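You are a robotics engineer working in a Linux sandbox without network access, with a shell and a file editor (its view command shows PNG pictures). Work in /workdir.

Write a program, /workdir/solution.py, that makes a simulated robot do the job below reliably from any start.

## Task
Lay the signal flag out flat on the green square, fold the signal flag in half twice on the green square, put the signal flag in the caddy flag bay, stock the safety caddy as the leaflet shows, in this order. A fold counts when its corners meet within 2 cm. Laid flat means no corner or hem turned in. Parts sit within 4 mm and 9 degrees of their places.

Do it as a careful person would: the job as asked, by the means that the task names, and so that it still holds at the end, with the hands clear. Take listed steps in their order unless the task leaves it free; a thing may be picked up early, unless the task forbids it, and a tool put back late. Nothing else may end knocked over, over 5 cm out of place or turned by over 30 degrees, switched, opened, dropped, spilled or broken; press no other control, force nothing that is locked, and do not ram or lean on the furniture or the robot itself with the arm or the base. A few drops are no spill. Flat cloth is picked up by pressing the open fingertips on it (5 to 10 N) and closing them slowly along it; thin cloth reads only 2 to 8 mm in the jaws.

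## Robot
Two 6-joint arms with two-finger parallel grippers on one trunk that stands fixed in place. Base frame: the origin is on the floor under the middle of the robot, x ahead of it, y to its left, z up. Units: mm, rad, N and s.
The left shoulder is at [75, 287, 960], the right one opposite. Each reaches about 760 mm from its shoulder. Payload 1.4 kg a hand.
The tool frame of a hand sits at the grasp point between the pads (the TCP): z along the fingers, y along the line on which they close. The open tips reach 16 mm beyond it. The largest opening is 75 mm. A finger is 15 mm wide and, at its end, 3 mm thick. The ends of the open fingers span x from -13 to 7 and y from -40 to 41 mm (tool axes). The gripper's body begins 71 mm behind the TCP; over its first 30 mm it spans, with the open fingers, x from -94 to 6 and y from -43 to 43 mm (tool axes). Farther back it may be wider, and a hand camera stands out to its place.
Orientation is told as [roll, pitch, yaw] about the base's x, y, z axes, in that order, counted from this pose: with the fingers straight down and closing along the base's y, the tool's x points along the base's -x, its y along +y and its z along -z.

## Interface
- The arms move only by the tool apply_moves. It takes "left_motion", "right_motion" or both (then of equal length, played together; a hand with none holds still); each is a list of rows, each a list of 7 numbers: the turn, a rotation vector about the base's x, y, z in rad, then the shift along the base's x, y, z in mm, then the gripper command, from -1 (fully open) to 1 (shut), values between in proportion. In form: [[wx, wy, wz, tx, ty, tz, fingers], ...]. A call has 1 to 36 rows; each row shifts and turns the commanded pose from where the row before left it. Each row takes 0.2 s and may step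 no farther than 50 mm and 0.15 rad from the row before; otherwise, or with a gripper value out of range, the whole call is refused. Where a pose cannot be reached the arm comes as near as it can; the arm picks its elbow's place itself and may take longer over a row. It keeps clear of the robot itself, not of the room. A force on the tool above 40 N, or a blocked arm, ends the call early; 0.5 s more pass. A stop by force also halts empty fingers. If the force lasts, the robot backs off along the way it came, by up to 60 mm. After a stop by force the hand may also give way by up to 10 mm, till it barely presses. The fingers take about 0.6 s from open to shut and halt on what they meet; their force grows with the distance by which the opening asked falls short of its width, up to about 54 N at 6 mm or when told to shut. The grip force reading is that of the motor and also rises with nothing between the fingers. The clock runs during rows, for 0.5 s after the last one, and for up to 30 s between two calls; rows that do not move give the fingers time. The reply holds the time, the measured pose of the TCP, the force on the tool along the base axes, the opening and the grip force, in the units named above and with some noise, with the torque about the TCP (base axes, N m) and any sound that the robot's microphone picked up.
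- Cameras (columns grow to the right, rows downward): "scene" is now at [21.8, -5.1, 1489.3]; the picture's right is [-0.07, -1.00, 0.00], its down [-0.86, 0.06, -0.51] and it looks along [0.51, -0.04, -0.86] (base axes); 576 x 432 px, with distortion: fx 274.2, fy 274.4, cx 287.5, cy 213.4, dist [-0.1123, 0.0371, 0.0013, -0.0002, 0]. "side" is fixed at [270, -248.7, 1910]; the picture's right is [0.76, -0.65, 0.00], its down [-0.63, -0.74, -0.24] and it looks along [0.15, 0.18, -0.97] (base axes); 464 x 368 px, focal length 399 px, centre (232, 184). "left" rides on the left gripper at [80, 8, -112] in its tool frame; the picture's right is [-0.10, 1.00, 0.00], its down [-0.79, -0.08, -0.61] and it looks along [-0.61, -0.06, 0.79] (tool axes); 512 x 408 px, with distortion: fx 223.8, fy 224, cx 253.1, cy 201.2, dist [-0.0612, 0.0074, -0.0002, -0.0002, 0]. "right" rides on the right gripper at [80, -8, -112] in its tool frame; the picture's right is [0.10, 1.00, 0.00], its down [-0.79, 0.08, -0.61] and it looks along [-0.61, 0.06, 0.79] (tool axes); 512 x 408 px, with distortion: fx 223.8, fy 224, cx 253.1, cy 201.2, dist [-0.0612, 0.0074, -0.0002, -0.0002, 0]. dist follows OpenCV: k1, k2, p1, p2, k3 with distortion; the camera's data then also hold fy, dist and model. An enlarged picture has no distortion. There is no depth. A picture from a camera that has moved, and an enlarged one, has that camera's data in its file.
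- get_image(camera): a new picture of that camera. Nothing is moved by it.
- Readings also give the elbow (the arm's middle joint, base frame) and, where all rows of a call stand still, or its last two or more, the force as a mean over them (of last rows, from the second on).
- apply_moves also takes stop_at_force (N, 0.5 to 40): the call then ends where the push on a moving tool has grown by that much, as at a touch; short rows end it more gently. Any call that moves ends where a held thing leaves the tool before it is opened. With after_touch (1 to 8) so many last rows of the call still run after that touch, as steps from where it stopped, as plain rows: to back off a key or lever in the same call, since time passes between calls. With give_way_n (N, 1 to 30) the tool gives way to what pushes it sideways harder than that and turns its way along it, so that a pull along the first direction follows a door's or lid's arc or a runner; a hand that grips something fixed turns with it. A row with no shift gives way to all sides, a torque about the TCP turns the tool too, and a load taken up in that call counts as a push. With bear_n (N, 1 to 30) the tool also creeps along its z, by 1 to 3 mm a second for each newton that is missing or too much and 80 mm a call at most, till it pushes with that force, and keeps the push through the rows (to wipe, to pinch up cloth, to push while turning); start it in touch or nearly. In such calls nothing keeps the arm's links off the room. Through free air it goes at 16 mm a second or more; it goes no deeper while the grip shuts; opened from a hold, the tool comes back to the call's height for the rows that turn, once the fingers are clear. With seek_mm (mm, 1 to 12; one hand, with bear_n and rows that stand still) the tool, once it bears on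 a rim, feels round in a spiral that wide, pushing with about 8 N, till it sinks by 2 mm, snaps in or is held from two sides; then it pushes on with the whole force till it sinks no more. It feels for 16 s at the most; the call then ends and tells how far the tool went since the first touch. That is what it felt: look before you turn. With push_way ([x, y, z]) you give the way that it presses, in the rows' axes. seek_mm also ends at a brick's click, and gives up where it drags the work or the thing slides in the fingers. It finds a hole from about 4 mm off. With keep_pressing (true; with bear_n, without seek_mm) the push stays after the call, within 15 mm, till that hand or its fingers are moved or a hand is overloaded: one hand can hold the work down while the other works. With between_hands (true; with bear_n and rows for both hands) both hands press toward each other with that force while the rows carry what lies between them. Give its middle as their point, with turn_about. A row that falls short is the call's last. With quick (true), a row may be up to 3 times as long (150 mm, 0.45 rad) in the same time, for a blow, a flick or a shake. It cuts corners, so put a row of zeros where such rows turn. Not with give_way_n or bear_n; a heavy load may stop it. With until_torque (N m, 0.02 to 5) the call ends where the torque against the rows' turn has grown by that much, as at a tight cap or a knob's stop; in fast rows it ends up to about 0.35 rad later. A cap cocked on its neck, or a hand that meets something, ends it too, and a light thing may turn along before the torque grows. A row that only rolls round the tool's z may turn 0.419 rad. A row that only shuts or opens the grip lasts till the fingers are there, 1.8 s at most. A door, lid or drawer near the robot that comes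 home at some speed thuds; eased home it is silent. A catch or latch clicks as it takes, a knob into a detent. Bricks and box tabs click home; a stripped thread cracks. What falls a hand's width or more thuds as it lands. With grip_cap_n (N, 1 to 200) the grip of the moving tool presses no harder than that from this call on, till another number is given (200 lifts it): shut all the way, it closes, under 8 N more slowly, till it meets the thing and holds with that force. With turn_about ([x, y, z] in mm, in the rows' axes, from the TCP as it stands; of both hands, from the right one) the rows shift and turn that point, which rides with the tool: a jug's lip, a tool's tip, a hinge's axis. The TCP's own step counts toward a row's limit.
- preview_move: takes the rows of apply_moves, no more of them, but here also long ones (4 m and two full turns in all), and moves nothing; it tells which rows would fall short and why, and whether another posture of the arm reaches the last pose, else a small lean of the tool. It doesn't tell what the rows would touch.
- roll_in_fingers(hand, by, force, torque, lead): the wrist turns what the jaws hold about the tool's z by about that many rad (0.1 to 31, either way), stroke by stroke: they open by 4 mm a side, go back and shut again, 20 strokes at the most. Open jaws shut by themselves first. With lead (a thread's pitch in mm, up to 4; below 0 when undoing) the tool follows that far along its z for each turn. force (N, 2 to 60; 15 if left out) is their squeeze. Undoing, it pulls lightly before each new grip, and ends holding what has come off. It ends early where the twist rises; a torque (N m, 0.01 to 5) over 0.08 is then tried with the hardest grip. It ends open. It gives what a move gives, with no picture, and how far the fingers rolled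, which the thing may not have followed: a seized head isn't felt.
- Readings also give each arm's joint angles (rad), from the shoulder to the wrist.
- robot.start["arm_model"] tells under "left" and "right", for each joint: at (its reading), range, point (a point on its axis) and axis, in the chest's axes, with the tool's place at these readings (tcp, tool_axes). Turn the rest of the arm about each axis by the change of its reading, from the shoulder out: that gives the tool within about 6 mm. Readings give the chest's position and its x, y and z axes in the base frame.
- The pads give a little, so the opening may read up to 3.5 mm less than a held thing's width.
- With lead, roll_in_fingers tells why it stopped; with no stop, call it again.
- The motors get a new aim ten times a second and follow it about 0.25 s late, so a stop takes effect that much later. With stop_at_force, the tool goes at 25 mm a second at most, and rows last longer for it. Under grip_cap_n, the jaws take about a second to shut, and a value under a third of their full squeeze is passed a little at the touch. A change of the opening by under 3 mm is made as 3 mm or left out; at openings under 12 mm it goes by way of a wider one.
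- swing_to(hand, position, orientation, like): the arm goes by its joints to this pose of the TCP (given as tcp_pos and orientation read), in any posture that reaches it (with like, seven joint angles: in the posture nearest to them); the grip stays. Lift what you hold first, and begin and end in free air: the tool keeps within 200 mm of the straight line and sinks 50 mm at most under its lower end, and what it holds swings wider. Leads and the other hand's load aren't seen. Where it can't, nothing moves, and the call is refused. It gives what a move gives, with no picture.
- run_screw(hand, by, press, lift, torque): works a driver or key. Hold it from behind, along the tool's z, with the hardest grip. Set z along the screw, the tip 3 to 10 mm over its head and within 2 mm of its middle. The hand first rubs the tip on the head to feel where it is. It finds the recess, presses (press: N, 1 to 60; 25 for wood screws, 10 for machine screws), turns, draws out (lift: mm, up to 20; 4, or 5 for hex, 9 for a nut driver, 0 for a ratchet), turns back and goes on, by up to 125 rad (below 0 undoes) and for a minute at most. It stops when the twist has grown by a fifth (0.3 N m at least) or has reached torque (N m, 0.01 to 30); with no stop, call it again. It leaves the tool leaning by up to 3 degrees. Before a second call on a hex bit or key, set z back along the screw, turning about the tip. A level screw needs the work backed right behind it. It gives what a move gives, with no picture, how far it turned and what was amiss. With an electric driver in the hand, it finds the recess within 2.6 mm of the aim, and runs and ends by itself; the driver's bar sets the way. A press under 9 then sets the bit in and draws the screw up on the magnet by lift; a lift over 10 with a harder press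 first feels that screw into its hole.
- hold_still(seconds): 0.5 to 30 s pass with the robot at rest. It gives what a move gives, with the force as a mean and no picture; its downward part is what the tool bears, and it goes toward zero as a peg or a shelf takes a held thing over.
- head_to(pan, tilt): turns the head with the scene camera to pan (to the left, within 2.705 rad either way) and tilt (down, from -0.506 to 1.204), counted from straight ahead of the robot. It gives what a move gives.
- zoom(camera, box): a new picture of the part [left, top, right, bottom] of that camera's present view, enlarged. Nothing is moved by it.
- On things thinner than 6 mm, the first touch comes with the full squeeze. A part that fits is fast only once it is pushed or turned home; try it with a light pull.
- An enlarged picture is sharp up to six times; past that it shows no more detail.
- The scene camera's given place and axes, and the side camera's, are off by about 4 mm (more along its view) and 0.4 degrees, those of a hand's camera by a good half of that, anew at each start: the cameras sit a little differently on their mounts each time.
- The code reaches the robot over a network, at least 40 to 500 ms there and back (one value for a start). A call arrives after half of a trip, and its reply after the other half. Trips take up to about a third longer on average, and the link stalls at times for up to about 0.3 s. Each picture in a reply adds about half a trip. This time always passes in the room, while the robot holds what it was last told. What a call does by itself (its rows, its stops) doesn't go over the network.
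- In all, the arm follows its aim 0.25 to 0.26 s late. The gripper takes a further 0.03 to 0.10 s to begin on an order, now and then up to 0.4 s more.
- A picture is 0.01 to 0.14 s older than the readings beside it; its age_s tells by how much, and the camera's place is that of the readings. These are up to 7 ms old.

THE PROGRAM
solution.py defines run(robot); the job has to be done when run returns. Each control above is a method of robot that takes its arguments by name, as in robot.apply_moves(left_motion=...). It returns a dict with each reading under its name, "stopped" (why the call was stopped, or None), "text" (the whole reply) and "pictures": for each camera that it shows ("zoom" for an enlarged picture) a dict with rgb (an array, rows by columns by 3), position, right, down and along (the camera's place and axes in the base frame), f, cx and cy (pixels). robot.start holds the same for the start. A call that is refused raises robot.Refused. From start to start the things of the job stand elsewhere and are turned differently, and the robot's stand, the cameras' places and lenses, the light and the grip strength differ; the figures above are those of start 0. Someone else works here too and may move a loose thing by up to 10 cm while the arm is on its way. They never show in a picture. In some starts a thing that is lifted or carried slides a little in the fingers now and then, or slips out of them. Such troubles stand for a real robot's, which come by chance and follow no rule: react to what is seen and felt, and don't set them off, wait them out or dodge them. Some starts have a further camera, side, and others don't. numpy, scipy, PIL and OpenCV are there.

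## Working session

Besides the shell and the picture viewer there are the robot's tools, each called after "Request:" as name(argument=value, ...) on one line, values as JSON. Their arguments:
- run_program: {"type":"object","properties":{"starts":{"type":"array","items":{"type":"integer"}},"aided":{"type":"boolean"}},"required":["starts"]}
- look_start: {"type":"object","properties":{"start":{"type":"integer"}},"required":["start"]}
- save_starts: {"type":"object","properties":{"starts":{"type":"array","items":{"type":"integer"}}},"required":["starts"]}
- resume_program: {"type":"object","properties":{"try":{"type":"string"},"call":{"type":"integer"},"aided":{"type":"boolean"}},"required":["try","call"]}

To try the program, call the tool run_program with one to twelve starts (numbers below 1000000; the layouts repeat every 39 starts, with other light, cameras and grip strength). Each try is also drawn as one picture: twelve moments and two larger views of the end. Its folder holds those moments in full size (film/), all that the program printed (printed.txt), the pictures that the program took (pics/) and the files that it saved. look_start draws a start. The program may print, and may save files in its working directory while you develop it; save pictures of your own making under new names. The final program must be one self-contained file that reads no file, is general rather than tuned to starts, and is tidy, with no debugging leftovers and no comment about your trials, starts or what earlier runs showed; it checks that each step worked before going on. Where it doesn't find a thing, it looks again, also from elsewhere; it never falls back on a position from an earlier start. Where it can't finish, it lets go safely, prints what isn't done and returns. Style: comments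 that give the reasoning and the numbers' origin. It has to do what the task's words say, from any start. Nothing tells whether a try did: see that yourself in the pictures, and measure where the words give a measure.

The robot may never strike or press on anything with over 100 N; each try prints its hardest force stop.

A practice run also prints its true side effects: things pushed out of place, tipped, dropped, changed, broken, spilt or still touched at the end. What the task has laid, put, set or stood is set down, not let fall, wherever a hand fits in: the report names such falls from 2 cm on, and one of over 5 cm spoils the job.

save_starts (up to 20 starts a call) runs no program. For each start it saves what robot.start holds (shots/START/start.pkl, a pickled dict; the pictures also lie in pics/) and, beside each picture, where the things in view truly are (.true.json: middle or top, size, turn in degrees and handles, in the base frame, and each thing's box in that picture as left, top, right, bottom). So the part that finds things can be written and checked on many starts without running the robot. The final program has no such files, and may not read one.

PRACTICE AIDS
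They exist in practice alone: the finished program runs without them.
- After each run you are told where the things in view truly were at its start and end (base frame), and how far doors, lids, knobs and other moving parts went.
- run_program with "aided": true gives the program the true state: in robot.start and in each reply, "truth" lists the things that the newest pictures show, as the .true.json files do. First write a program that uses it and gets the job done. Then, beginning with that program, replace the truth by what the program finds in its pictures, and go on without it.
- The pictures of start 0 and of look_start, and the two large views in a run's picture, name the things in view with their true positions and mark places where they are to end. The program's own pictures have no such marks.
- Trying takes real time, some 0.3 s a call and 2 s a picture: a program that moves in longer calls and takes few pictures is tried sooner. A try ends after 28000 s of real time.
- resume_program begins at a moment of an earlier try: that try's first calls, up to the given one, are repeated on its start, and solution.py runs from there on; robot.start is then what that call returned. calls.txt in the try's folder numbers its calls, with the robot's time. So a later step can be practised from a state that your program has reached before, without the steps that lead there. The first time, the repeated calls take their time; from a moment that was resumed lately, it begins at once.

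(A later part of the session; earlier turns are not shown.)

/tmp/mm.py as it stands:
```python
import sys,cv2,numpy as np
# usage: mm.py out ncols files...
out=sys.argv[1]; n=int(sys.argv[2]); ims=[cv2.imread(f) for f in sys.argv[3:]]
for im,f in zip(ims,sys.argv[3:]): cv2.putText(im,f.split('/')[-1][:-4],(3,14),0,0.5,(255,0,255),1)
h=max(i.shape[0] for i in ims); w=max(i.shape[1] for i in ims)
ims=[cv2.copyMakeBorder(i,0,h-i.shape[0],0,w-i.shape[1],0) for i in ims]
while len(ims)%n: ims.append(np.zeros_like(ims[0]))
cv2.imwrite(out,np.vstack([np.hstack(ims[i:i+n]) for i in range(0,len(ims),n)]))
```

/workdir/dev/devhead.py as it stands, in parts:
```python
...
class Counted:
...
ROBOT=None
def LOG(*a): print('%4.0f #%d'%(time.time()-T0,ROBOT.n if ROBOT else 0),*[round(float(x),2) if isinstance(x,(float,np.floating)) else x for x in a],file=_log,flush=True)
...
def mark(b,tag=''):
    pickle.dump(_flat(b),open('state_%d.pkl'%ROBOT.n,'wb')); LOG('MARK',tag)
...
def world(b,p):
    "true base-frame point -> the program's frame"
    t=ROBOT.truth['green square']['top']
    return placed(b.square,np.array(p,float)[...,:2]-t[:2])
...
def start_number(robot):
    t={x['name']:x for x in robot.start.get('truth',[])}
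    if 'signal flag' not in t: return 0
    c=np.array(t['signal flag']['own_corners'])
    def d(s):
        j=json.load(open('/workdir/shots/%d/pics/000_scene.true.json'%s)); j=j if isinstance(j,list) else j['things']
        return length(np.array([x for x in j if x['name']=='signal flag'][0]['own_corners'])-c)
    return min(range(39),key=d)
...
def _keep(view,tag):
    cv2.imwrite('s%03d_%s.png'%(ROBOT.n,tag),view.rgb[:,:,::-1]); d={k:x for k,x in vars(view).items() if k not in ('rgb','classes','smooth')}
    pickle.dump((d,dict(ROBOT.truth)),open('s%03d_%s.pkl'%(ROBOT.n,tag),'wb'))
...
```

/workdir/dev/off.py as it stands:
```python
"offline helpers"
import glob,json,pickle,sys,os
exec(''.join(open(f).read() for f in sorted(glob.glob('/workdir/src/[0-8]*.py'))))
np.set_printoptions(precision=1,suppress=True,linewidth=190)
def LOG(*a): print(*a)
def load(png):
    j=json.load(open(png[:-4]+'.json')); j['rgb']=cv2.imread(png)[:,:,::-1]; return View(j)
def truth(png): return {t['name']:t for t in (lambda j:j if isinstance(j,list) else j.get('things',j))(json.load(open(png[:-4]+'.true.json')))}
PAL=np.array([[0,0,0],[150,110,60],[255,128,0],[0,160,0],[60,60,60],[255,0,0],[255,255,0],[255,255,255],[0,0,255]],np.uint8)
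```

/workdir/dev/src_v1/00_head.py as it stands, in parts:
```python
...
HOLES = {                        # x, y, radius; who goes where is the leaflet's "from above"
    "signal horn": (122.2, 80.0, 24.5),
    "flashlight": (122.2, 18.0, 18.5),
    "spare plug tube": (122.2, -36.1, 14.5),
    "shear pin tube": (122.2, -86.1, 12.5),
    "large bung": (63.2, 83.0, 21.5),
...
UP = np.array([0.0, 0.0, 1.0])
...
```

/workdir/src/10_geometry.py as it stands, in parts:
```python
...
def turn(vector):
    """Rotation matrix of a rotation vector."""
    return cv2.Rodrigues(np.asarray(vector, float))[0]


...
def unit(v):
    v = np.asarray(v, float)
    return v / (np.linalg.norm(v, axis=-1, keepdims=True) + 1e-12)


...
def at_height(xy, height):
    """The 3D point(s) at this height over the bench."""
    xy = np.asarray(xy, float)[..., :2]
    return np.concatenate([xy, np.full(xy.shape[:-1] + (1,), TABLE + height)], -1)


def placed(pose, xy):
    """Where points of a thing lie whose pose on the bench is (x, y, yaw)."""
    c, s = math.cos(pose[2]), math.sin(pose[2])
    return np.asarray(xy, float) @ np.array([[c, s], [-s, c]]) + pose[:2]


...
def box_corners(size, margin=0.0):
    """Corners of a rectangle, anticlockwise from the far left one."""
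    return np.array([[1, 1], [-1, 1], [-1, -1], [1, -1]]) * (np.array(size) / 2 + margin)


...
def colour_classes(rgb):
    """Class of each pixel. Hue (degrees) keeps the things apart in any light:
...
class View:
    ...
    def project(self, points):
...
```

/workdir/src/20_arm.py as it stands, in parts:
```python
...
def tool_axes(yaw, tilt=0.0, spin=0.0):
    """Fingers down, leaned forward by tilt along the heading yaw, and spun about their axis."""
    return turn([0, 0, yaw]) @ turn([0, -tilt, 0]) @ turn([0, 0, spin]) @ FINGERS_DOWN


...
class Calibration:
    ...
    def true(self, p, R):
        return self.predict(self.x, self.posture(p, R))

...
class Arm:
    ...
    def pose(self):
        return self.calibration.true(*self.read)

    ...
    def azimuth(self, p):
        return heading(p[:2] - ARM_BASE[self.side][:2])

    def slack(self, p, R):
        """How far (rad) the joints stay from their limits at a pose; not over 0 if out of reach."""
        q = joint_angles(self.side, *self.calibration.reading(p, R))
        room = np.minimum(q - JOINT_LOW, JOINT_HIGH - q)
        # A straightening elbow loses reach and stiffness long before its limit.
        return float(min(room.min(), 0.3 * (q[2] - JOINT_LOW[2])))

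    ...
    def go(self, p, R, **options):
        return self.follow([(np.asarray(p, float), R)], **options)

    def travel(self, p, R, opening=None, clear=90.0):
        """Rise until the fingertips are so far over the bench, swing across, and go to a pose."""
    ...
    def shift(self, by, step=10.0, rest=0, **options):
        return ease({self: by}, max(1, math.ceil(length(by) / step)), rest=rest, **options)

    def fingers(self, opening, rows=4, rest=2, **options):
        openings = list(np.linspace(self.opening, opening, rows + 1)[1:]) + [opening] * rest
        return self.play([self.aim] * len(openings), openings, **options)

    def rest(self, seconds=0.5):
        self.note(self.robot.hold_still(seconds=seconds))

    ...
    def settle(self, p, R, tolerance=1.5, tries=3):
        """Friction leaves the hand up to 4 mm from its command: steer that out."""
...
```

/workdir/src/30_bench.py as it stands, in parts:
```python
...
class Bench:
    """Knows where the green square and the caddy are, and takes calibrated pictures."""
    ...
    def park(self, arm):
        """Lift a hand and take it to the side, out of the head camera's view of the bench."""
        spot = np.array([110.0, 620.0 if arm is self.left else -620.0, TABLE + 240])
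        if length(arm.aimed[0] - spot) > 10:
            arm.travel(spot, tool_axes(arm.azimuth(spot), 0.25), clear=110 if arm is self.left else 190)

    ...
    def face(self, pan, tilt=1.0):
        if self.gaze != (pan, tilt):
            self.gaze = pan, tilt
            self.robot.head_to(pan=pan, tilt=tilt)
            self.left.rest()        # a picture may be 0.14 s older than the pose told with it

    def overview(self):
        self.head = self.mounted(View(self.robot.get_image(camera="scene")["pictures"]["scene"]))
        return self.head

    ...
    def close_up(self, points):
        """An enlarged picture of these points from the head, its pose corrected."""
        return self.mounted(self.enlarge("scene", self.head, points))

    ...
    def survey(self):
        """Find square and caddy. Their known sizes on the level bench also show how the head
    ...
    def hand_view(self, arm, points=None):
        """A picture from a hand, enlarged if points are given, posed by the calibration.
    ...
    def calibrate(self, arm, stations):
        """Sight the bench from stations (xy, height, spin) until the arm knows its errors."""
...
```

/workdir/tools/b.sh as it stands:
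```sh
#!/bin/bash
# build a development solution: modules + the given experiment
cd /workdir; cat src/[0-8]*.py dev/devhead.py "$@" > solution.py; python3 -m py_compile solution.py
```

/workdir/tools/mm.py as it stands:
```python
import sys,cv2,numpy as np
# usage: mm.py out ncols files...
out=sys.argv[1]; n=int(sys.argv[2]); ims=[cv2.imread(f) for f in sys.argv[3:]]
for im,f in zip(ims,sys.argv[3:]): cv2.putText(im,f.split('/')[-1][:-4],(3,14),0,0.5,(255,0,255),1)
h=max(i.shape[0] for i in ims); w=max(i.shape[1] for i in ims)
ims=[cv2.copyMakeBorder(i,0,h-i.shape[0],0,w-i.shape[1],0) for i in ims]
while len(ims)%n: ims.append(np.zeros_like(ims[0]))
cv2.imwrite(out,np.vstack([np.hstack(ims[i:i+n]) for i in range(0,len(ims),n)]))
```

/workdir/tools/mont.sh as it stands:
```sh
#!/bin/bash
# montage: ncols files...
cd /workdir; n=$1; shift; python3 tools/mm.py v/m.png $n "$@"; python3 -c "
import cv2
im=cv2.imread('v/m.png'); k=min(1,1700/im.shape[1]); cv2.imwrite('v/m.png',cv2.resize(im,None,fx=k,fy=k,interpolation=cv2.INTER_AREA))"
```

Request:
run_program(starts=[0,1,2,3], aided=true)

```text
start 0: the program ran to its end; ended at 126 s after 83 calls; force stops 0; side effects: none; picture: runs/125_start0/film.png
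truly, at the start (base frame, mm): signal flag middle [485.0, 176.0, 743.0], its own corners [[326.0, 320.0, 740.0], [334.0, 25.0, 740.0], [550.0, 239.0, 741.0], [629.0, 351.0, 740.0]], 74% lying open; green square top [485.0, 215.0, 740.0], turned -90.0 degrees; caddy flag bay top [437.0, -135.0, 744.0], turned -90.0 degrees; signal horn middle [485.0, -342.0, 804.0], turned 43.0 degrees; flashlight middle [572.0, -547.0, 797.0], turned 57.0 degrees; spare plug tube middle [487.0, -420.0, 790.0], turned -137.0 degrees; shear pin tube middle [365.0, -455.0, 775.0], turned -53.0 degrees; large bung middle [425.0, -474.0, 782.0], turned 18.0 degrees; medium bung middle [553.0, -440.0, 776.0], turned -125.0 degrees; small bung middle [420.0, -359.0, 770.0], turned -109.0 degrees; patch tub middle [360.0, -324.0, 778.0], turned -177.0 degrees; safety caddy middle [500.0, -135.0, 760.0], turned -90.0 degrees
truly, at the end (base frame, mm): signal flag middle [485.0, 176.0, 743.0], its own corners [[326.0, 320.0, 740.0], [334.0, 25.0, 740.0], [550.0, 239.0, 741.0], [629.0, 351.0, 740.0]], 74% lying open; green square top [485.0, 215.0, 740.0], turned -90.0 degrees; caddy flag bay top [437.0, -135.0, 744.0], turned -90.0 degrees; signal horn middle [485.0, -342.0, 804.0], turned 43.0 degrees; flashlight middle [572.0, -547.0, 797.0], turned 57.0 degrees; spare plug tube middle [487.0, -420.0, 790.0], turned -137.0 degrees; shear pin tube middle [365.0, -455.0, 775.0], turned -53.0 degrees; large bung middle [425.0, -474.0, 782.0], turned 18.0 degrees; medium bung middle [553.0, -440.0, 776.0], turned -125.0 degrees; small bung middle [420.0, -359.0, 770.0], turned -109.0 degrees; patch tub middle [360.0, -324.0, 778.0], turned -177.0 degrees; safety caddy middle [500.0,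 -135.0, 760.0], turned -90.0 degrees

start 1: the program ran to its end; ended at 75 s after 54 calls; force stops 0; side effects: none; picture: runs/125_start1/film.png
truly, at the start (base frame, mm): signal flag middle [489.0, 249.0, 743.0], its own corners [[344.0, 408.0, 740.0], [324.0, 111.0, 740.0], [559.0, 306.0, 741.0], [649.0, 409.0, 740.0]], 73% lying open; green square top [435.0, 265.0, 740.0], turned -90.0 degrees; caddy flag bay top [387.0, -85.0, 744.0], turned -90.0 degrees; signal horn middle [485.0, -509.0, 804.0], turned 178.0 degrees; flashlight middle [275.0, -406.0, 797.0], turned 103.0 degrees; spare plug tube middle [461.0, -387.0, 790.0], turned 80.0 degrees; shear pin tube middle [460.0, -247.0, 775.0], turned -164.0 degrees; large bung middle [327.0, -320.0, 782.0], turned -122.0 degrees; medium bung middle [579.0, -302.0, 776.0], turned 136.0 degrees; small bung middle [466.0, -294.0, 770.0], turned 91.0 degrees; patch tub middle [374.0, -451.0, 778.0], turned 118.0 degrees; safety caddy middle [450.0, -85.0, 760.0], turned -90.0 degrees
truly, at the end (base frame, mm): signal flag middle [489.0, 249.0, 743.0], its own corners [[344.0, 408.0, 740.0], [324.0, 111.0, 740.0], [559.0, 306.0, 741.0], [649.0, 409.0, 740.0]], 73% lying open; green square top [435.0, 265.0, 740.0], turned -90.0 degrees; caddy flag bay top [387.0, -85.0, 744.0], turned -90.0 degrees; signal horn middle [485.0, -509.0, 804.0], turned 178.0 degrees; flashlight middle [275.0, -406.0, 797.0], turned 103.0 degrees; spare plug tube middle [461.0, -387.0, 790.0], turned 80.0 degrees; shear pin tube middle [460.0, -247.0, 775.0], turned -164.0 degrees; large bung middle [327.0, -320.0, 782.0], turned -122.0 degrees; medium bung middle [579.0, -302.0, 776.0], turned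 136.0 degrees; small bung middle [466.0, -294.0, 770.0], turned 91.0 degrees; patch tub middle [374.0, -451.0, 778.0], turned 118.0 degrees; safety caddy middle [450.0, -85.0, 760.0], turned -90.0 degrees

start 2: the program ran to its end; ended at 76 s after 54 calls; force stops 0; side effects: none; picture: runs/125_start2/film.png
truly, at the start (base frame, mm): signal flag middle [428.0, 57.0, 743.0], its own corners [[264.0, 194.0, 740.0], [284.0, -101.0, 740.0], [491.0, 122.0, 741.0], [566.0, 237.0, 740.0]], 74% lying open; green square top [385.0, 65.0, 740.0], turned -90.0 degrees; caddy flag bay top [337.0, -285.0, 744.0], turned -90.0 degrees; signal horn middle [250.0, -458.0, 804.0], turned -14.0 degrees; flashlight middle [541.0, -605.0, 797.0], turned -105.0 degrees; spare plug tube middle [340.0, -595.0, 790.0], turned -40.0 degrees; shear pin tube middle [330.0, -531.0, 775.0], turned -87.0 degrees; large bung middle [409.0, -502.0, 782.0], turned 150.0 degrees; medium bung middle [264.0, -550.0, 776.0], turned -42.0 degrees; small bung middle [307.0, -648.0, 770.0], turned -138.0 degrees; patch tub middle [590.0, -459.0, 778.0], turned -33.0 degrees; safety caddy middle [400.0, -285.0, 760.0], turned -90.0 degrees
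truly, at the end (base frame, mm): signal flag middle [428.0, 57.0, 743.0], its own corners [[264.0, 194.0, 740.0], [284.0, -101.0, 740.0], [491.0, 122.0, 741.0], [566.0, 237.0, 740.0]], 74% lying open; green square top [385.0, 65.0, 740.0], turned -90.0 degrees; caddy flag bay top [337.0, -285.0, 744.0], turned -90.0 degrees; signal horn middle [250.0, -458.0, 804.0], turned -14.0 degrees; flashlight middle [541.0, -605.0, 797.0], turned -105.0 degrees; spare plug tube middle [340.0, -595.0, 790.0], turned -40.0 degrees; shear pin tube middle [330.0, -531.0, 775.0], turned -87.0 degrees; large bung middle [409.0, -502.0, 782.0], turned 150.0 degrees; medium bung middle [264.0, -550.0, 776.0], turned -42.0 degrees; small bung middle [307.0, -648.0, 770.0], turned -138.0 degrees; patch tub middle [590.0, -459.0, 778.0], turned -33.0 degrees; caddy leaflet middle [774.0, -322.0, 873.0], turned -80.0 degrees; safety caddy middle [400.0, -285.0, 760.0], turned -90.0 degrees

start 3: the program ran to its end; ended at 82 s after 54 calls; force stops 0; side effects: none; picture: runs/125_start3/film.png
truly, at the start (base frame, mm): signal flag middle [406.0, 226.0, 743.0], its own corners [[251.0, 374.0, 740.0], [252.0, 78.0, 740.0], [474.0, 287.0, 741.0], [555.0, 397.0, 740.0]], 74% lying open; green square top [385.0, 165.0, 740.0], turned -90.0 degrees; caddy flag bay top [337.0, -185.0, 744.0], turned -90.0 degrees; signal horn middle [493.0, -414.0, 804.0], turned 88.0 degrees; flashlight middle [448.0, -586.0, 797.0], turned -145.0 degrees; spare plug tube middle [548.0, -353.0, 790.0], turned 94.0 degrees; shear pin tube middle [284.0, -476.0, 775.0], turned -75.0 degrees; large bung middle [541.0, -500.0, 782.0], turned 78.0 degrees; medium bung middle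 [476.0, -497.0, 776.0], turned 87.0 degrees; small bung middle [401.0, -454.0, 770.0], turned -171.0 degrees; patch tub middle [411.0, -380.0, 778.0], turned 134.0 degrees; safety caddy middle [400.0, -185.0, 760.0], turned -90.0 degrees
truly, at the end (base frame, mm): signal flag middle [406.0, 226.0, 743.0], its own corners [[251.0, 374.0, 740.0], [252.0, 78.0, 740.0], [474.0, 287.0, 741.0], [555.0, 397.0, 740.0]], 74% lying open; green square top [385.0, 165.0, 740.0], turned -90.0 degrees; caddy flag bay top [337.0, -185.0, 744.0], turned -90.0 degrees; signal horn middle [493.0, -414.0, 804.0], turned 88.0 degrees; flashlight middle [448.0, -586.0, 797.0], turned -145.0 degrees; spare plug tube middle [548.0, -353.0, 790.0], turned 94.0 degrees; shear pin tube middle [284.0, -476.0, 775.0], turned -75.0 degrees; large bung middle [541.0, -500.0, 782.0], turned 78.0 degrees; medium bung middle [476.0, -497.0, 776.0], turned 87.0 degrees; small bung middle [401.0, -454.0, 770.0], turned -171.0 degrees; patch tub middle [411.0, -380.0, 778.0], turned 134.0 degrees; safety caddy middle [400.0, -185.0, 760.0], turned -90.0 degrees; caddy leaflet middle [732.0, -225.0, 873.0], turned -95.0 degrees
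```

```bash
cd /workdir; cat > /tmp/h.py <<'EOF'
exec(open('/workdir/dev/off.py').read())
def kept(png):
    d,T=pickle.load(open(png[:-4]+'.pkl','rb')); v=object.__new__(View); vars(v).update(d); v.rgb=cv2.imread(png)[:,:,::-1].copy(); v.classes=colour_classes(v.rgb); v.smooth=cv2.GaussianBlur(v.rgb.astype(np.float32),(0,0),.7); return v,T
if __name__=='__main__':
  for k in range(5):
    f=glob.glob('runs/125_start0/s*_hand%d.png'%k)[0]; v,_=kept(f); P,A,g=pickle.load(open('runs/125_start0/hand%d.pkl'%k,'rb'))
    im=(255*(v.rgb[:,:,::-1]/255.)**.55).astype(np.uint8).copy(); e=A.T@(v.p-P); print(k,im.shape,e,g); ax=int(np.argmax(abs(e)))
    for a in range(-120,121,20):
        for z in range(-180,21,20):
            q=np.array([a,0,z]) if ax==1 else np.array([-3+min(0,z)*0,a,z])
            u=v.project(P+A@q); cv2.circle(im,tuple(np.round(u).astype(int)),2 if a and z else 3,(0,0,255) if a and z else (255,0,0),-1)
    cv2.imwrite('v/h%d.png'%k,im)
EOF
cp /tmp/h.py dev/kept.py; python3 /tmp/h.py; tools/mont.sh 3 v/h[0-4].png
```

```text
0 (435, 576, 3) [-118.5  -11.3 -633.7] 75.0
1 (435, 576, 3) [-119.4  -10.6 -632.9] 30.4
2 (435, 576, 3) [   7.5 -113.4 -634.9] 75.0
3 (435, 576, 3) [ 268.   402.6 -432. ] 29.8
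4 (435, 576, 3) [ 371.3    3.8 -528.1] 29.8
```

View /workdir/v/m.png

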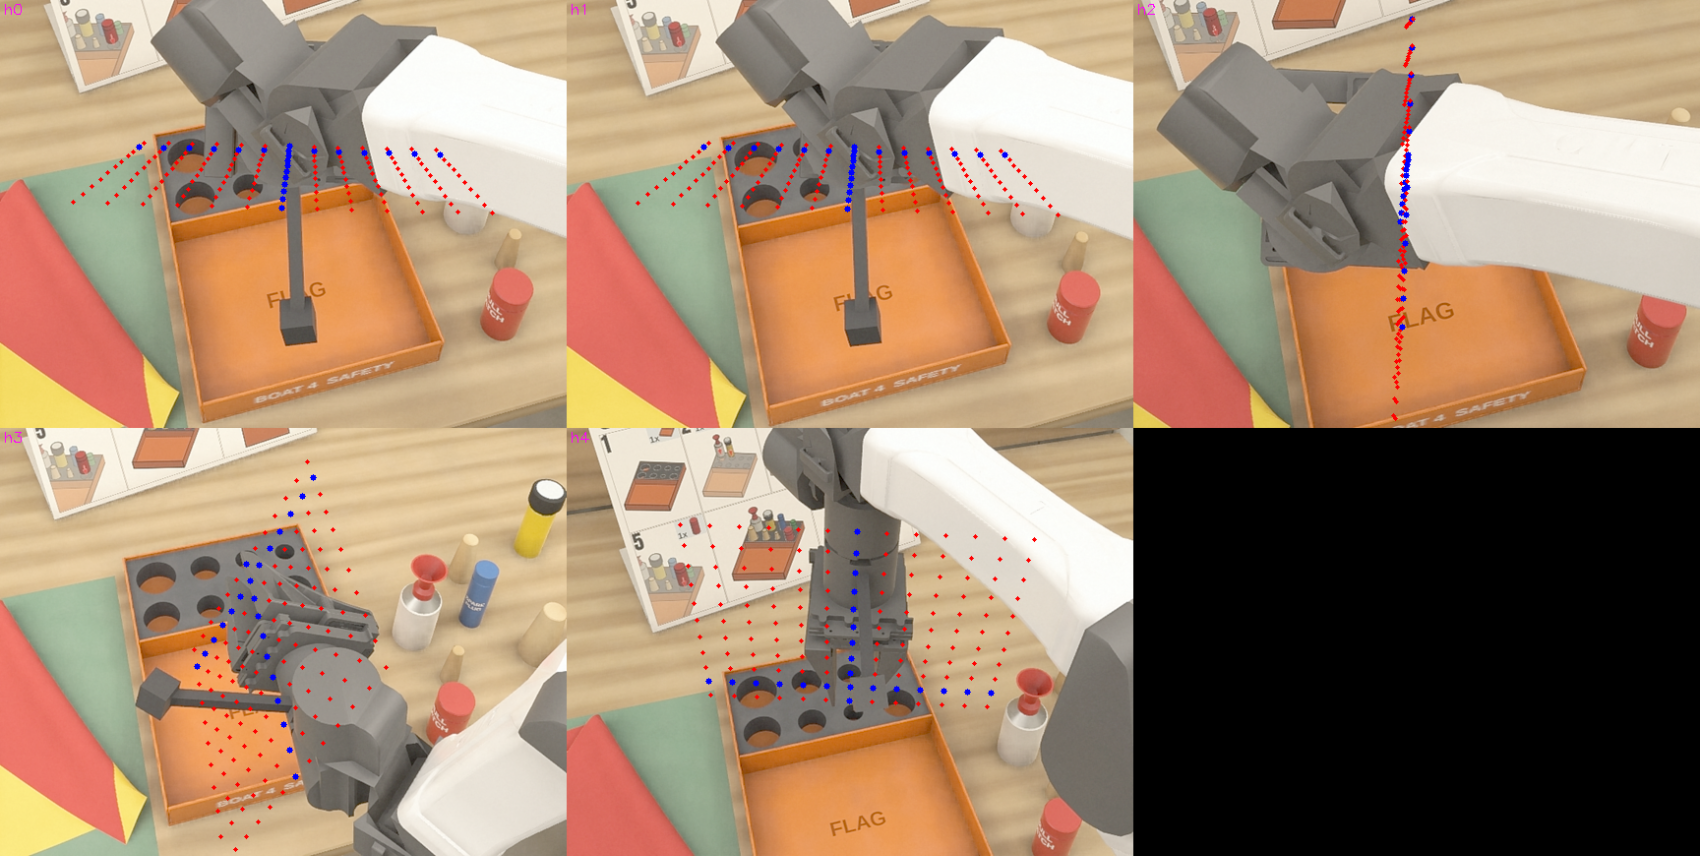

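```bash
cd /workdir; tools/mont.sh 4 runs/125_start[0-3]/s*_parts.png runs/125_start1/s*_p_*.png
```

```text
(no output)
```

View /workdir/v/m.png

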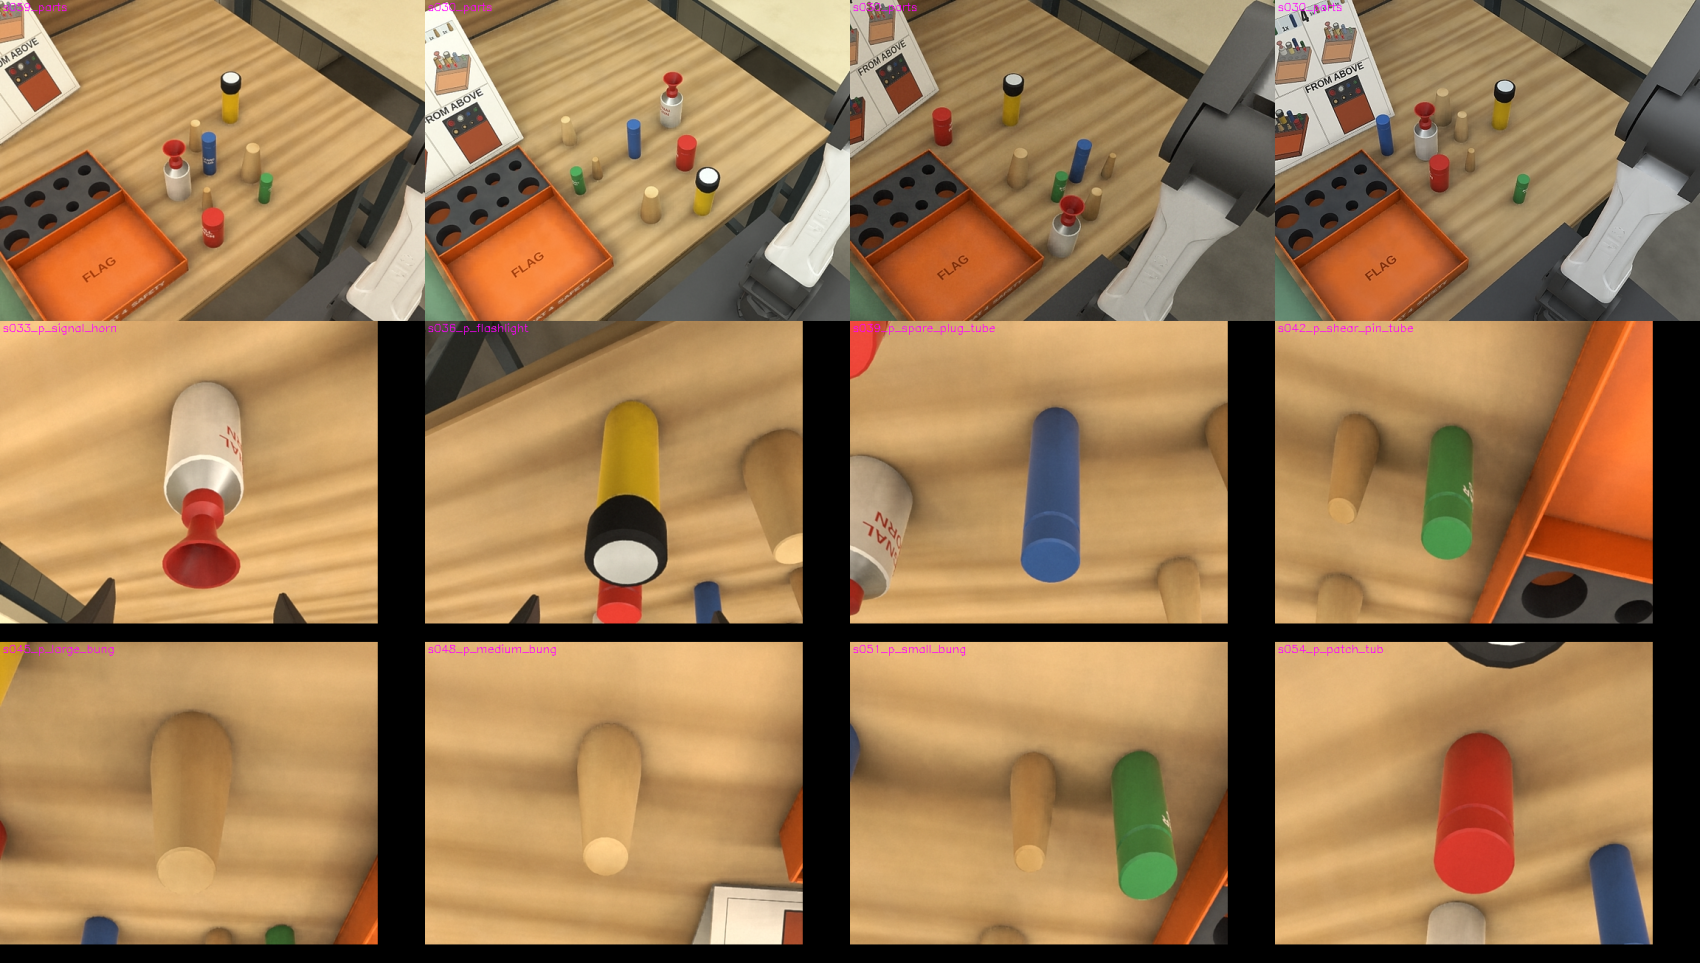

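```bash
cd /workdir; python3 - <<'EOF'
import json,numpy as np
P=[];D=[]
for s in range(39):
    j=json.load(open('shots/%d/pics/000_scene.true.json'%s)); j=j if isinstance(j,list) else j['things']; T={t['name']:t for t in j}
    c=np.array(T['safety caddy']['centre'][:2]); q=[(np.array(t['centre'][:2]),t['size'][1]/2) for t in j if 'foot_top_z' in t and t['size'][0]<60 and t['centre'][1]<c[1]]
    P+=[np.r_[p-c,p,np.linalg.norm(p-(60,-300))] for p,r in q]; D.append(min(np.linalg.norm(a-b)-r-u for i,(a,r) in enumerate(q) for b,u in q[:i]))
P=np.array(P); print(np.percentile(P,[0,2,10,50,90,98,100],axis=0).round()); print(np.sort(np.round(D)))
EOF
cat >> dev/devhead.py <<'EOF'
def right_only(robot):
    b=Bench(Counted(robot)); L,R=b.left,b.right
    b.park(L); b.park(R); b.survey(); C=lambda x,y:placed(b.caddy,(x,y))
    b.calibrate(R,[(C(60,-30),190,0),(C(40,-100),220,.6),(C(60,30),170,-.6),(C(-60,200),170,0),(C(-120,120),150,.5),(C(60,0),130,0)])
    return b
EOF
cat > dev/e126.py <<'EOF'
def run(robot):
    n=start_number(robot); b=right_only(robot); R=b.right; LOG('start',n); mark(b,'ready')
    if n==0:
        p=np.array([330,60,1080.]); b.face(0,.85); eye=b.overview().p; los=unit(p-eye); z=unit(np.cross(los,[1,0,0])); z*=np.sign(z[1]); k=0
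        for op in(75,30):
          for a in np.radians([0,90,180,270]):
            x=turn(z*a)@-los; A=np.c_[x,np.cross(z,x),z]; s=R.slack(p,A); LOG(a,s)
            if s<.02: continue
            R.travel(p,A,op); R.settle(p,A); R.rest(); b.overview()
            P,A=R.pose; v=b.close_up(P+np.array([[x,y,z] for x in(-100,100) for y in(-70,70) for z in(-140,25)])@A.T); _keep(v,'hand%d'%k); pickle.dump((P,A,R.gap),open('hand%d.pkl'%k,'wb')); k+=1
        return
    b.park(R); b.face(-.7,.95); b.overview()
    for x in(-130,130):
        v=b.close_up(np.vstack([at_height(placed(b.caddy,box_corners((260,300))+(x,-280)),h) for h in(0,100)])); _keep(v,'parts')
    T=dict(ROBOT.truth)
    for name,H in (('signal horn',50),('flashlight',92),('shear pin tube',46),('spare plug tube',70),('large bung',56),('medium bung',50),('small bung',43),('patch tub',52)):
        t=T[name]; xy=world(b,t['centre']); h=t['size'][2]; hole=placed(b.caddy,HOLES[name][:2]); tilt=(0,.35,.5,.5)[n]; tag=name.replace(' ','_')
        A=tool_axes(R.azimuth(xy),tilt); B=tool_axes(R.azimuth(hole),tilt); op=min(75,t['size'][1]+22)
        grip=at_height(xy,H)-A[:,2]*10
        R.travel(grip+UP*(h-H+25),A,op,clear=150); R.go(grip+UP*8,A,step=20); R.settle(grip,A,1.); R.rest()
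        pts=np.array([[x,y,z] for x in(-40,40) for y in(-50,50) for z in(-20,h)])
        v,read=b.hand_view(R,at_height(xy,0)+pts); _keep(v,'at_'+tag)
        R.fingers(0,rows=1,rest=1,grip_cap_n=25); LOG(name,'gap',R.gap,ROBOT.last['right_grip_force'],R.pose[0]-grip)
        P,Q=R.pose; foot=Q.T@(at_height(xy,0)-P)
        goal=at_height(hole,44)-B@foot
        R.travel(goal+UP*15,B,clear=150+H); R.settle(goal,B,.8,5); R.rest()
        v,read=b.hand_view(R,at_height(hole,30)+pts); _keep(v,'over_'+tag); pickle.dump((R.pose,foot),open('over_%s.pkl'%tag,'wb')); t=ROBOT.truth[name]
        LOG(name,'over',world(b,t['centre'])-hole,t['tilt'],t['foot_top_z'],'est',R.pose[0]+R.pose[1]@foot-at_height(hole,0),R.force)
        for k in range(3):
            R.shift(UP*-12,step=4,rest=1); LOG('  in',R.pose[0]+R.pose[1]@foot-at_height(hole,0),R.force)
        R.fingers(t['size'][1]+10,rows=2); R.shift(UP*(h-H+30),step=20)
        v,read=b.hand_view(R,at_height(hole,30)+pts); _keep(v,'left_'+tag); t=ROBOT.truth[name]; LOG(name,'left',world(b,t['centre'])-hole,t['tilt'],t['foot_top_z'])
    b.park(R); mark(b,'end')
EOF
tools/b.sh dev/e126.py
```

```text
Traceback (most recent call last):
  File "<stdin>", line 5, in <module>
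KeyError: 'safety caddy'
```

Request:
run_program(starts=[0,2,3], aided=true)

```text
start 0: the program ran to its end; ended at 77 s after 49 calls; force stops 0; side effects: none; picture: runs/126_start0/film.png
truly, at the start (base frame, mm): signal flag middle [485.0, 176.0, 743.0], its own corners [[326.0, 320.0, 740.0], [334.0, 25.0, 740.0], [550.0, 239.0, 741.0], [629.0, 351.0, 740.0]], 74% lying open; green square top [485.0, 215.0, 740.0], turned -90.0 degrees; caddy flag bay top [437.0, -135.0, 744.0], turned -90.0 degrees; signal horn middle [485.0, -342.0, 804.0], turned 43.0 degrees; flashlight middle [572.0, -547.0, 797.0], turned 57.0 degrees; spare plug tube middle [487.0, -420.0, 790.0], turned -137.0 degrees; shear pin tube middle [365.0, -455.0, 775.0], turned -53.0 degrees; large bung middle [425.0, -474.0, 782.0], turned 18.0 degrees; medium bung middle [553.0, -440.0, 776.0], turned -125.0 degrees; small bung middle [420.0, -359.0, 770.0], turned -109.0 degrees; patch tub middle [360.0, -324.0, 778.0], turned -177.0 degrees; safety caddy middle [500.0, -135.0, 760.0], turned -90.0 degrees
truly, at the end (base frame, mm): signal flag middle [485.0, 176.0, 743.0], its own corners [[326.0, 320.0, 740.0], [334.0, 25.0, 740.0], [550.0, 239.0, 741.0], [629.0, 351.0, 740.0]], 74% lying open; green square top [485.0, 215.0, 740.0], turned -90.0 degrees; caddy flag bay top [437.0, -135.0, 744.0], turned -90.0 degrees; signal horn middle [485.0, -342.0, 804.0], turned 43.0 degrees; flashlight middle [572.0, -547.0, 797.0], turned 57.0 degrees; spare plug tube middle [487.0, -420.0, 790.0], turned -137.0 degrees; shear pin tube middle [365.0, -455.0, 775.0], turned -53.0 degrees; large bung middle [425.0, -474.0, 782.0], turned 18.0 degrees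; medium bung middle [553.0, -440.0, 776.0], turned -125.0 degrees; small bung middle [420.0, -359.0, 770.0], turned -109.0 degrees; patch tub middle [360.0, -324.0, 778.0], turned -177.0 degrees; safety caddy middle [500.0, -135.0, 760.0], turned -90.0 degrees

start 2: the program ran to its end; ended at 294 s after 204 calls; force stops 3, the hardest at 44 N; side effects: none; picture: runs/126_start2/film.png
truly, at the start (base frame, mm): signal flag middle [428.0, 57.0, 743.0], its own corners [[264.0, 194.0, 740.0], [284.0, -101.0, 740.0], [491.0, 122.0, 741.0], [566.0, 237.0, 740.0]], 74% lying open; green square top [385.0, 65.0, 740.0], turned -90.0 degrees; caddy flag bay top [337.0, -285.0, 744.0], turned -90.0 degrees; signal horn middle [250.0, -458.0, 804.0], turned -14.0 degrees; flashlight middle [541.0, -605.0, 797.0], turned -105.0 degrees; spare plug tube middle [340.0, -595.0, 790.0], turned -40.0 degrees; shear pin tube middle [330.0, -531.0, 775.0], turned -87.0 degrees; large bung middle [409.0, -502.0, 782.0], turned 150.0 degrees; medium bung middle [264.0, -550.0, 776.0], turned -42.0 degrees; small bung middle [307.0, -648.0, 770.0], turned -138.0 degrees; patch tub middle [590.0, -459.0, 778.0], turned -33.0 degrees; safety caddy middle [400.0, -285.0, 760.0], turned -90.0 degrees
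truly, at the end (base frame, mm): signal flag middle [428.0, 57.0, 743.0], its own corners [[264.0, 194.0, 740.0], [284.0, -101.0, 740.0], [491.0, 122.0, 741.0], [566.0, 237.0, 740.0]], 74% lying open; green square top [385.0, 65.0, 740.0], turned -90.0 degrees; caddy flag bay top [338.0, -285.0, 744.0], turned -90.0 degrees; signal horn middle [465.0, -193.0, 794.0], turned 100.0 degrees; flashlight middle [524.0, -267.0, 801.0], turned -68.0 degrees; spare plug tube middle [544.0, -321.0, 824.0], turned 1.0 degrees; shear pin tube middle [524.0, -371.0, 779.0], turned -57.0 degrees; large bung middle [278.0, -337.0, 761.0], turned 12.0 degrees; medium bung middle [484.0, -257.0, 810.0], turned 14.0 degrees; small bung middle [488.0, -311.0, 804.0], turned -85.0 degrees; patch tub middle [465.0, -366.0, 782.0], turned -26.0 degrees

start 3: the program ran to its end; ended at 314 s after 205 calls; force stops 0; side effects: none; picture: runs/126_start3/film.png
truly, at the start (base frame, mm): signal flag middle [406.0, 226.0, 743.0], its own corners [[251.0, 374.0, 740.0], [252.0, 78.0, 740.0], [474.0, 287.0, 741.0], [555.0, 397.0, 740.0]], 74% lying open; green square top [385.0, 165.0, 740.0], turned -90.0 degrees; caddy flag bay top [337.0, -185.0, 744.0], turned -90.0 degrees; signal horn middle [493.0, -414.0, 804.0], turned 88.0 degrees; flashlight middle [448.0, -586.0, 797.0], turned -145.0 degrees; spare plug tube middle [548.0, -353.0, 790.0], turned 94.0 degrees; shear pin tube middle [284.0, -476.0, 775.0], turned -75.0 degrees; large bung middle [541.0, -500.0, 782.0], turned 78.0 degrees; medium bung middle [476.0, -497.0, 776.0], turned 87.0 degrees; small bung middle [401.0, -454.0, 770.0], turned -171.0 degrees; patch tub middle [411.0, -380.0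, 778.0], turned 134.0 degrees; safety caddy middle [400.0, -185.0, 760.0], turned -90.0 degrees
truly, at the end (base frame, mm): signal flag middle [406.0, 226.0, 743.0], its own corners [[251.0, 374.0, 740.0], [252.0, 78.0, 740.0], [474.0, 287.0, 741.0], [555.0, 397.0, 740.0]], 74% lying open; green square top [385.0, 165.0, 740.0], turned -90.0 degrees; caddy flag bay top [337.0, -185.0, 744.0], turned -90.0 degrees; signal horn middle [521.0, -106.0, 808.0], turned 121.0 degrees; flashlight middle [522.0, -168.0, 801.0], turned -95.0 degrees; spare plug tube middle [523.0, -221.0, 794.0], turned 112.0 degrees; shear pin tube middle [338.0, -533.0, 752.0], turned -137.0 degrees; large bung middle [463.0, -103.0, 786.0], turned 127.0 degrees; medium bung middle [462.0, -162.0, 780.0], turned 133.0 degrees; small bung middle [463.0, -211.0, 774.0], turned -135.0 degrees; patch tub middle [462.0, -268.0, 782.0], turned 158.0 degrees
```

```bash
cd /workdir; for s in 2 3; do grep -v sight runs/126_start$s/log.txt | cut -c1-170; done; sed -i 's/range(5)/range(len(glob.glob("runs\/126_start0\/hand*.pkl")))/; s/125_start0/126_start0/g' /tmp/h.py; rm v/h?.png; python3 /tmp/h.py; tools/mont.sh 3 v/h[0-9].png
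```

```text
  28 #25 start 2
  28 #25 MARK ready
  35 #33 STOPPED out of reach
  36 #34 STOPPED out of reach
  37 #35 STOPPED out of reach
  37 #36 STOPPED out of reach
  40 #39 signal horn gap 45.6 21.8 [-2.13  0.12 13.45]
  49 #47 signal horn over [ 4.73 -0.63] 1 [783.0, 911.0] est [ 2.18 -0.02 44.02] [-0.18 -0.31 -1.91]
  50 #48   in [ 0.8   0.8  36.77] [0.4 0.3 1. ]
  51 #49   in [ 7.33  2.03 32.04] [-1.5  0.5  9. ]
  52 #50   in [15.64  2.9  26.75] [-7.2 -1.5 23. ]
  53 #51 STOPPED stopped in row 2 (right hand): the force on the tool passed its limit at 40 N (the readings are from after the stop); the commanded pose is now the measu
  55 #53 signal horn left [-66.31   8.04] 96 [756.0, 833.0]
  62 #61 flashlight gap 41.2 20.9 [-0.58  0.22 -0.36]
  70 #69 flashlight over [1.76 1.36] 0 [785.0, 899.0] est [ 0.76  1.16 43.12] [-1.6  -0.38 -1.43]
  71 #70   in [ 0.78 -0.55 33.67] [-1.2 -0.2 -0.1]
  72 #71   in [ 0.01 -1.51 21.69] [-0.4  0.8 -0.8]
  73 #72   in [ 0.23 -1.53  8.99] [ 0.7 -0.6  0.7]
  75 #75 flashlight left [0.76 0.35] 0 [744.0, 858.0]
  82 #83 shear pin tube gap 22.0 21.1 [-0.1   0.41 -0.82]
  91 #91 shear pin tube over [-0.19  0.45] 0 [781.0, 851.0] est [-2.11 -0.09 41.78] [ 2.03 -0.37 -0.76]
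  92 #92   in [-3.65  1.04 32.7 ] [-1.1  0.7  0.8]
  94 #93   in [-3.06  0.13 21.81] [-0.4  1.   0.2]
  95 #94   in [-2.96  0.12  8.7 ] [-0.4 -0.3  1.2]
  97 #97 shear pin tube left [0.81 0.45] 0 [744.0, 814.0]
 103 #105 spare plug tube gap 26.0 21.3 [ 0.17  0.76 -0.29]
 112 #113 spare plug tube over [1.78 1.46] 0 [783.0, 883.0] est [-0.69  1.06 42.38] [ 2.63 -0.51 -1.08]
 113 #114   in [ 0.72  0.65 34.43] [-0.3  0.5  0.9]
 115 #115   in [10.84  0.55 30.51] [-1.7 -0.2  9.7]
 116 #116   in [27.22 -1.49 28.68] [-6.4  0.4 18.1]
 119 #119 spare plug tube left [21.79  0.55] 0 [774.0, 874.0]
 124 #126 large bung gap 32.5 21.3 [-0.74 -0.44 -1.23]
 128 #128 STOPPED stopped in row 3 (right hand): the force on the tool passed its limit at 42 N (the readings are from after the stop); the commanded pose is now the meas
 133 #132 STOPPED stopped in row 3 (right hand): the held thing left the tool; the commanded pose is now the measured one
 135 #134 large bung over [-185.64 -135.55] 96 [735.0, 788.0] est [ 2.04  0.51 36.87] [-0.36 -0.07  0.04]
 136 #135   in [-0.19  0.27 30.5 ] [-3.6 -2.3 17.7]
 137 #136   in [-1.95 -1.03 24.33] [-12.6  -4.3  35.3]
 138 #137 STOPPED stopped in row 2 (right hand): the force on the tool passed its limit at 44 N (the readings are from after the stop); the commanded pose is now the meas
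 138 #137   in [ 0.58 -1.36 30.3 ] [-7.5 -2.4 15.2]
 141 #140 large bung left [-184.64 -135.55] 96 [735.0, 788.0]
 148 #148 medium bung gap 23.6 26.7 [ 0.24 -0.21  0.41]
 157 #156 medium bung over [2.75 2.33] 0 [784.0, 856.0] est [-0.03  1.13 43.7 ] [ 1.93 -0.05 -1.06]
 158 #157   in [ 1.75  1.34 35.52] [ 0.  -0.5  1.1]
 159 #158   in [10.72  1.82 30.84] [-5.  -0.3 16. ]
 162 #159   in [18.16  1.85 25.08] [-9.9 -0.9 27.9]
 164 #162 medium bung left [19.74  4.41] 0 [774.0, 846.0]
 172 #170 small bung gap 16.4 21.6 [ 0.04 -0.22 -0.9 ]
 180 #177 small bung over [1.78 1.43] 0 [785.0, 845.0] est [-0.39  0.82 44.2 ] [ 2.55 -0.16 -0.69]
 181 #178   in [ 1.33  0.6  34.91] [-1.3  0.4  0.6]
 183 #179   in [ 9.97  0.1  30.12] [-4.7  0.8 16.4]
 184 #180   in [25.7   0.03 26.89] [-7.3 -0.8 26.1]
 187 #183 small bung left [24.78  0.53] 0 [774.0, 834.0]
 193 #191 patch tub gap 36.9 21.3 [ 1.6  -0.   -0.11]
 200 #197 patch tub over [0.81 1.42] 0 [785.0, 861.0] est [-0.36 -0.6  43.91] [ 2.02 -0.3  -1.03]
 201 #198   in [ 1.24 -0.58 34.91] [ 1.  -0.2  0.3]
 202 #199   in [ 0.42 -0.31 22.99] [0.7 0.5 1. ]
 204 #200   in [ 0.32 -1.02 10.46] [0.3 0.2 0.9]
 206 #203 patch tub left [1.81 1.43] 0 [744.0, 820.0]
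 208 #204 MARK end
  28 #25 start 3
  28 #25 MARK ready
  42 #39 signal horn gap 47.7 20.9 [8.14 2.22 3.97]
  52 #47 signal horn over [4.66 8.38] 6 [777.0, 910.0] est [ 1.3   0.52 43.59] [-1.28 -0.83 -1.62]
  54 #48   in [ 0.82 -2.35 35.33] [-0.2 -0.9 -0.1]
  55 #49   in [-0.09 -2.41 23.11] [0.1 0.  0.8]
  56 #50   in [-0.52 -3.89 12.79] [-1.  -0.6  2.7]
  59 #53 signal horn left [-1.32 -0.63] 0 [744.0, 872.0]
  66 #61 flashlight gap 41.4 22.1 [ 0.71  0.71 -1.04]
  76 #69 flashlight over [1.65 1.38] 1 [782.0, 897.0] est [ 0.09  0.05 42.83] [ 1.61  0.42 -0.68]
  77 #70   in [-4.45 -2.   32.88] [-0.7 -0.4  4.4]
  79 #71   in [11.2   2.7  24.75] [1.3 0.3 1.1]
  80 #72   in [ 9.15  1.85 13.34] [ 1.2 -0.2  1.5]
  82 #75 flashlight left [-0.34 -0.63] 0 [744.0, 858.0]
  85 #77 STOPPED out of reach
  85 #78 STOPPED out of reach
  86 #79 STOPPED out of reach
  86 #80 STOPPED out of reach
  89 #83 shear pin tube gap 22.1 20.7 [-0.4  -2.27  9.9 ]
  90 #84 STOPPED stopped in row 4 (right hand): the held thing left the tool; the commanded pose is now the measured one
  95 #91 shear pin tube over [-183.86 -261.89] 90 [738.0, 765.0] est [-191.   -164.81  126.29] [ 0.1  -0.81  0.91]
  96 #92   in [-190.44 -165.31  114.08] [-0.6 -0.8  1.3]
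  96 #93   in [-189.55 -165.98  102.01] [-0.3 -0.2  0.7]
  97 #94   in [-190.68 -165.6    90.64] [-0.6  0.1  0.6]
 100 #97 shear pin tube left [-183.86 -261.89] 90 [738.0, 765.0]
 106 #105 spare plug tube gap 26.0 21.2 [ 0.02 -1.19 -0.5 ]
 115 #113 spare plug tube over [2.64 0.48] 3 [781.0, 882.0] est [ 1.42  1.33 45.04] [ 0.94  0.21 -0.7 ]
 116 #114   in [-2.42  0.72 33.35] [0.3 0.3 0.8]
 118 #115   in [-2.51  0.25 22.3 ] [0.1 1.6 1.2]
 119 #116   in [-2.44  0.49 10.39] [-1.   0.3  0.8]
 122 #119 spare plug tube left [0.64 0.48] 0 [744.0, 844.0]
 127 #126 large bung gap 31.6 21.2 [ 0.8  -1.09 -1.02]
 137 #134 large bung over [ 3.68 -0.6 ] 0 [785.0, 870.0] est [ 1.45 -0.75 44.57] [-2.18 -0.95 -0.44]
 139 #135   in [-2.66 -1.23 33.14] [-0.6 -0.2  3.7]
 140 #136   in [-1.53  0.37 21.47] [0.  0.5 0.6]
 141 #137   in [-1.39 -0.08  9.29] [-0.4  0.4  0.5]
 144 #140 large bung left [-0.32 -0.61] 0 [744.0, 829.0]
 151 #148 medium bung gap 23.4 22.4 [ 1.05 -1.14  0.18]
 160 #156 medium bung over [1.66 0.39] 0 [783.0, 855.0] est [ 0.37 -0.65 43.02] [-1.87 -0.13 -0.34]
 161 #157   in [-0.19 -1.73 33.37] [-0.7  1.   1.7]
 163 #158   in [ 2.3   1.33 22.13] [-0.5 -1.1  0.8]
 164 #159   in [2.29 0.67 9.32] [0.4 0.9 0.6]
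 167 #162 medium bung left [-1.34 -0.61] 0 [744.0, 816.0]
 173 #170 small bung gap 15.3 21.6 [-0.28 -1.51  0.61]
 183 #178 small bung over [ 1.65 -0.51] 2 [783.0, 844.0] est [ 0.94  0.06 44.34] [ 0.27  0.39 -1.3 ]
 184 #179   in [-1.06 -0.36 35.5 ] [1.1 0.4 0.9]
 185 #180   in [-0.66  0.96 22.79] [-0.5  0.6  1.3]
 186 #181   in [-1.04  0.01 10.09] [0.5 0.6 1.7]
 189 #184 small bung left [-0.36  0.49] 0 [744.0, 804.0]
 194 #190 patch tub gap 36.9 26.6 [ 3.59 -0.28  0.9 ]
 204 #198 patch tub over [-1.37 -0.51] 1 [769.0, 846.0] est [ 0.63  0.44 43.55] [-0.32  0.01 -0.89]
 205 #199   in [ 0.38  0.32 33.44] [0.2 0.7 0.7]
 207 #200   in [-0.03 -0.19 21.98] [0.1 0.1 0.9]
 208 #201   in [ 2.73  0.31 15.51] [-4.7  0.  18.3]
 213 #204 patch tub left [-1.37 -0.51] 0 [744.0, 820.0]
 215 #205 MARK end
0 (435, 576, 3) [-518.    2.   -2.] 75.0
1 (435, 576, 3) [  0.  516.4  -1.8] 75.0
2 (435, 576, 3) [-517.2   -0.7   -0.7] 30.4
3 (435, 576, 3) [ -0.8 517.   -1.6] 30.4
```

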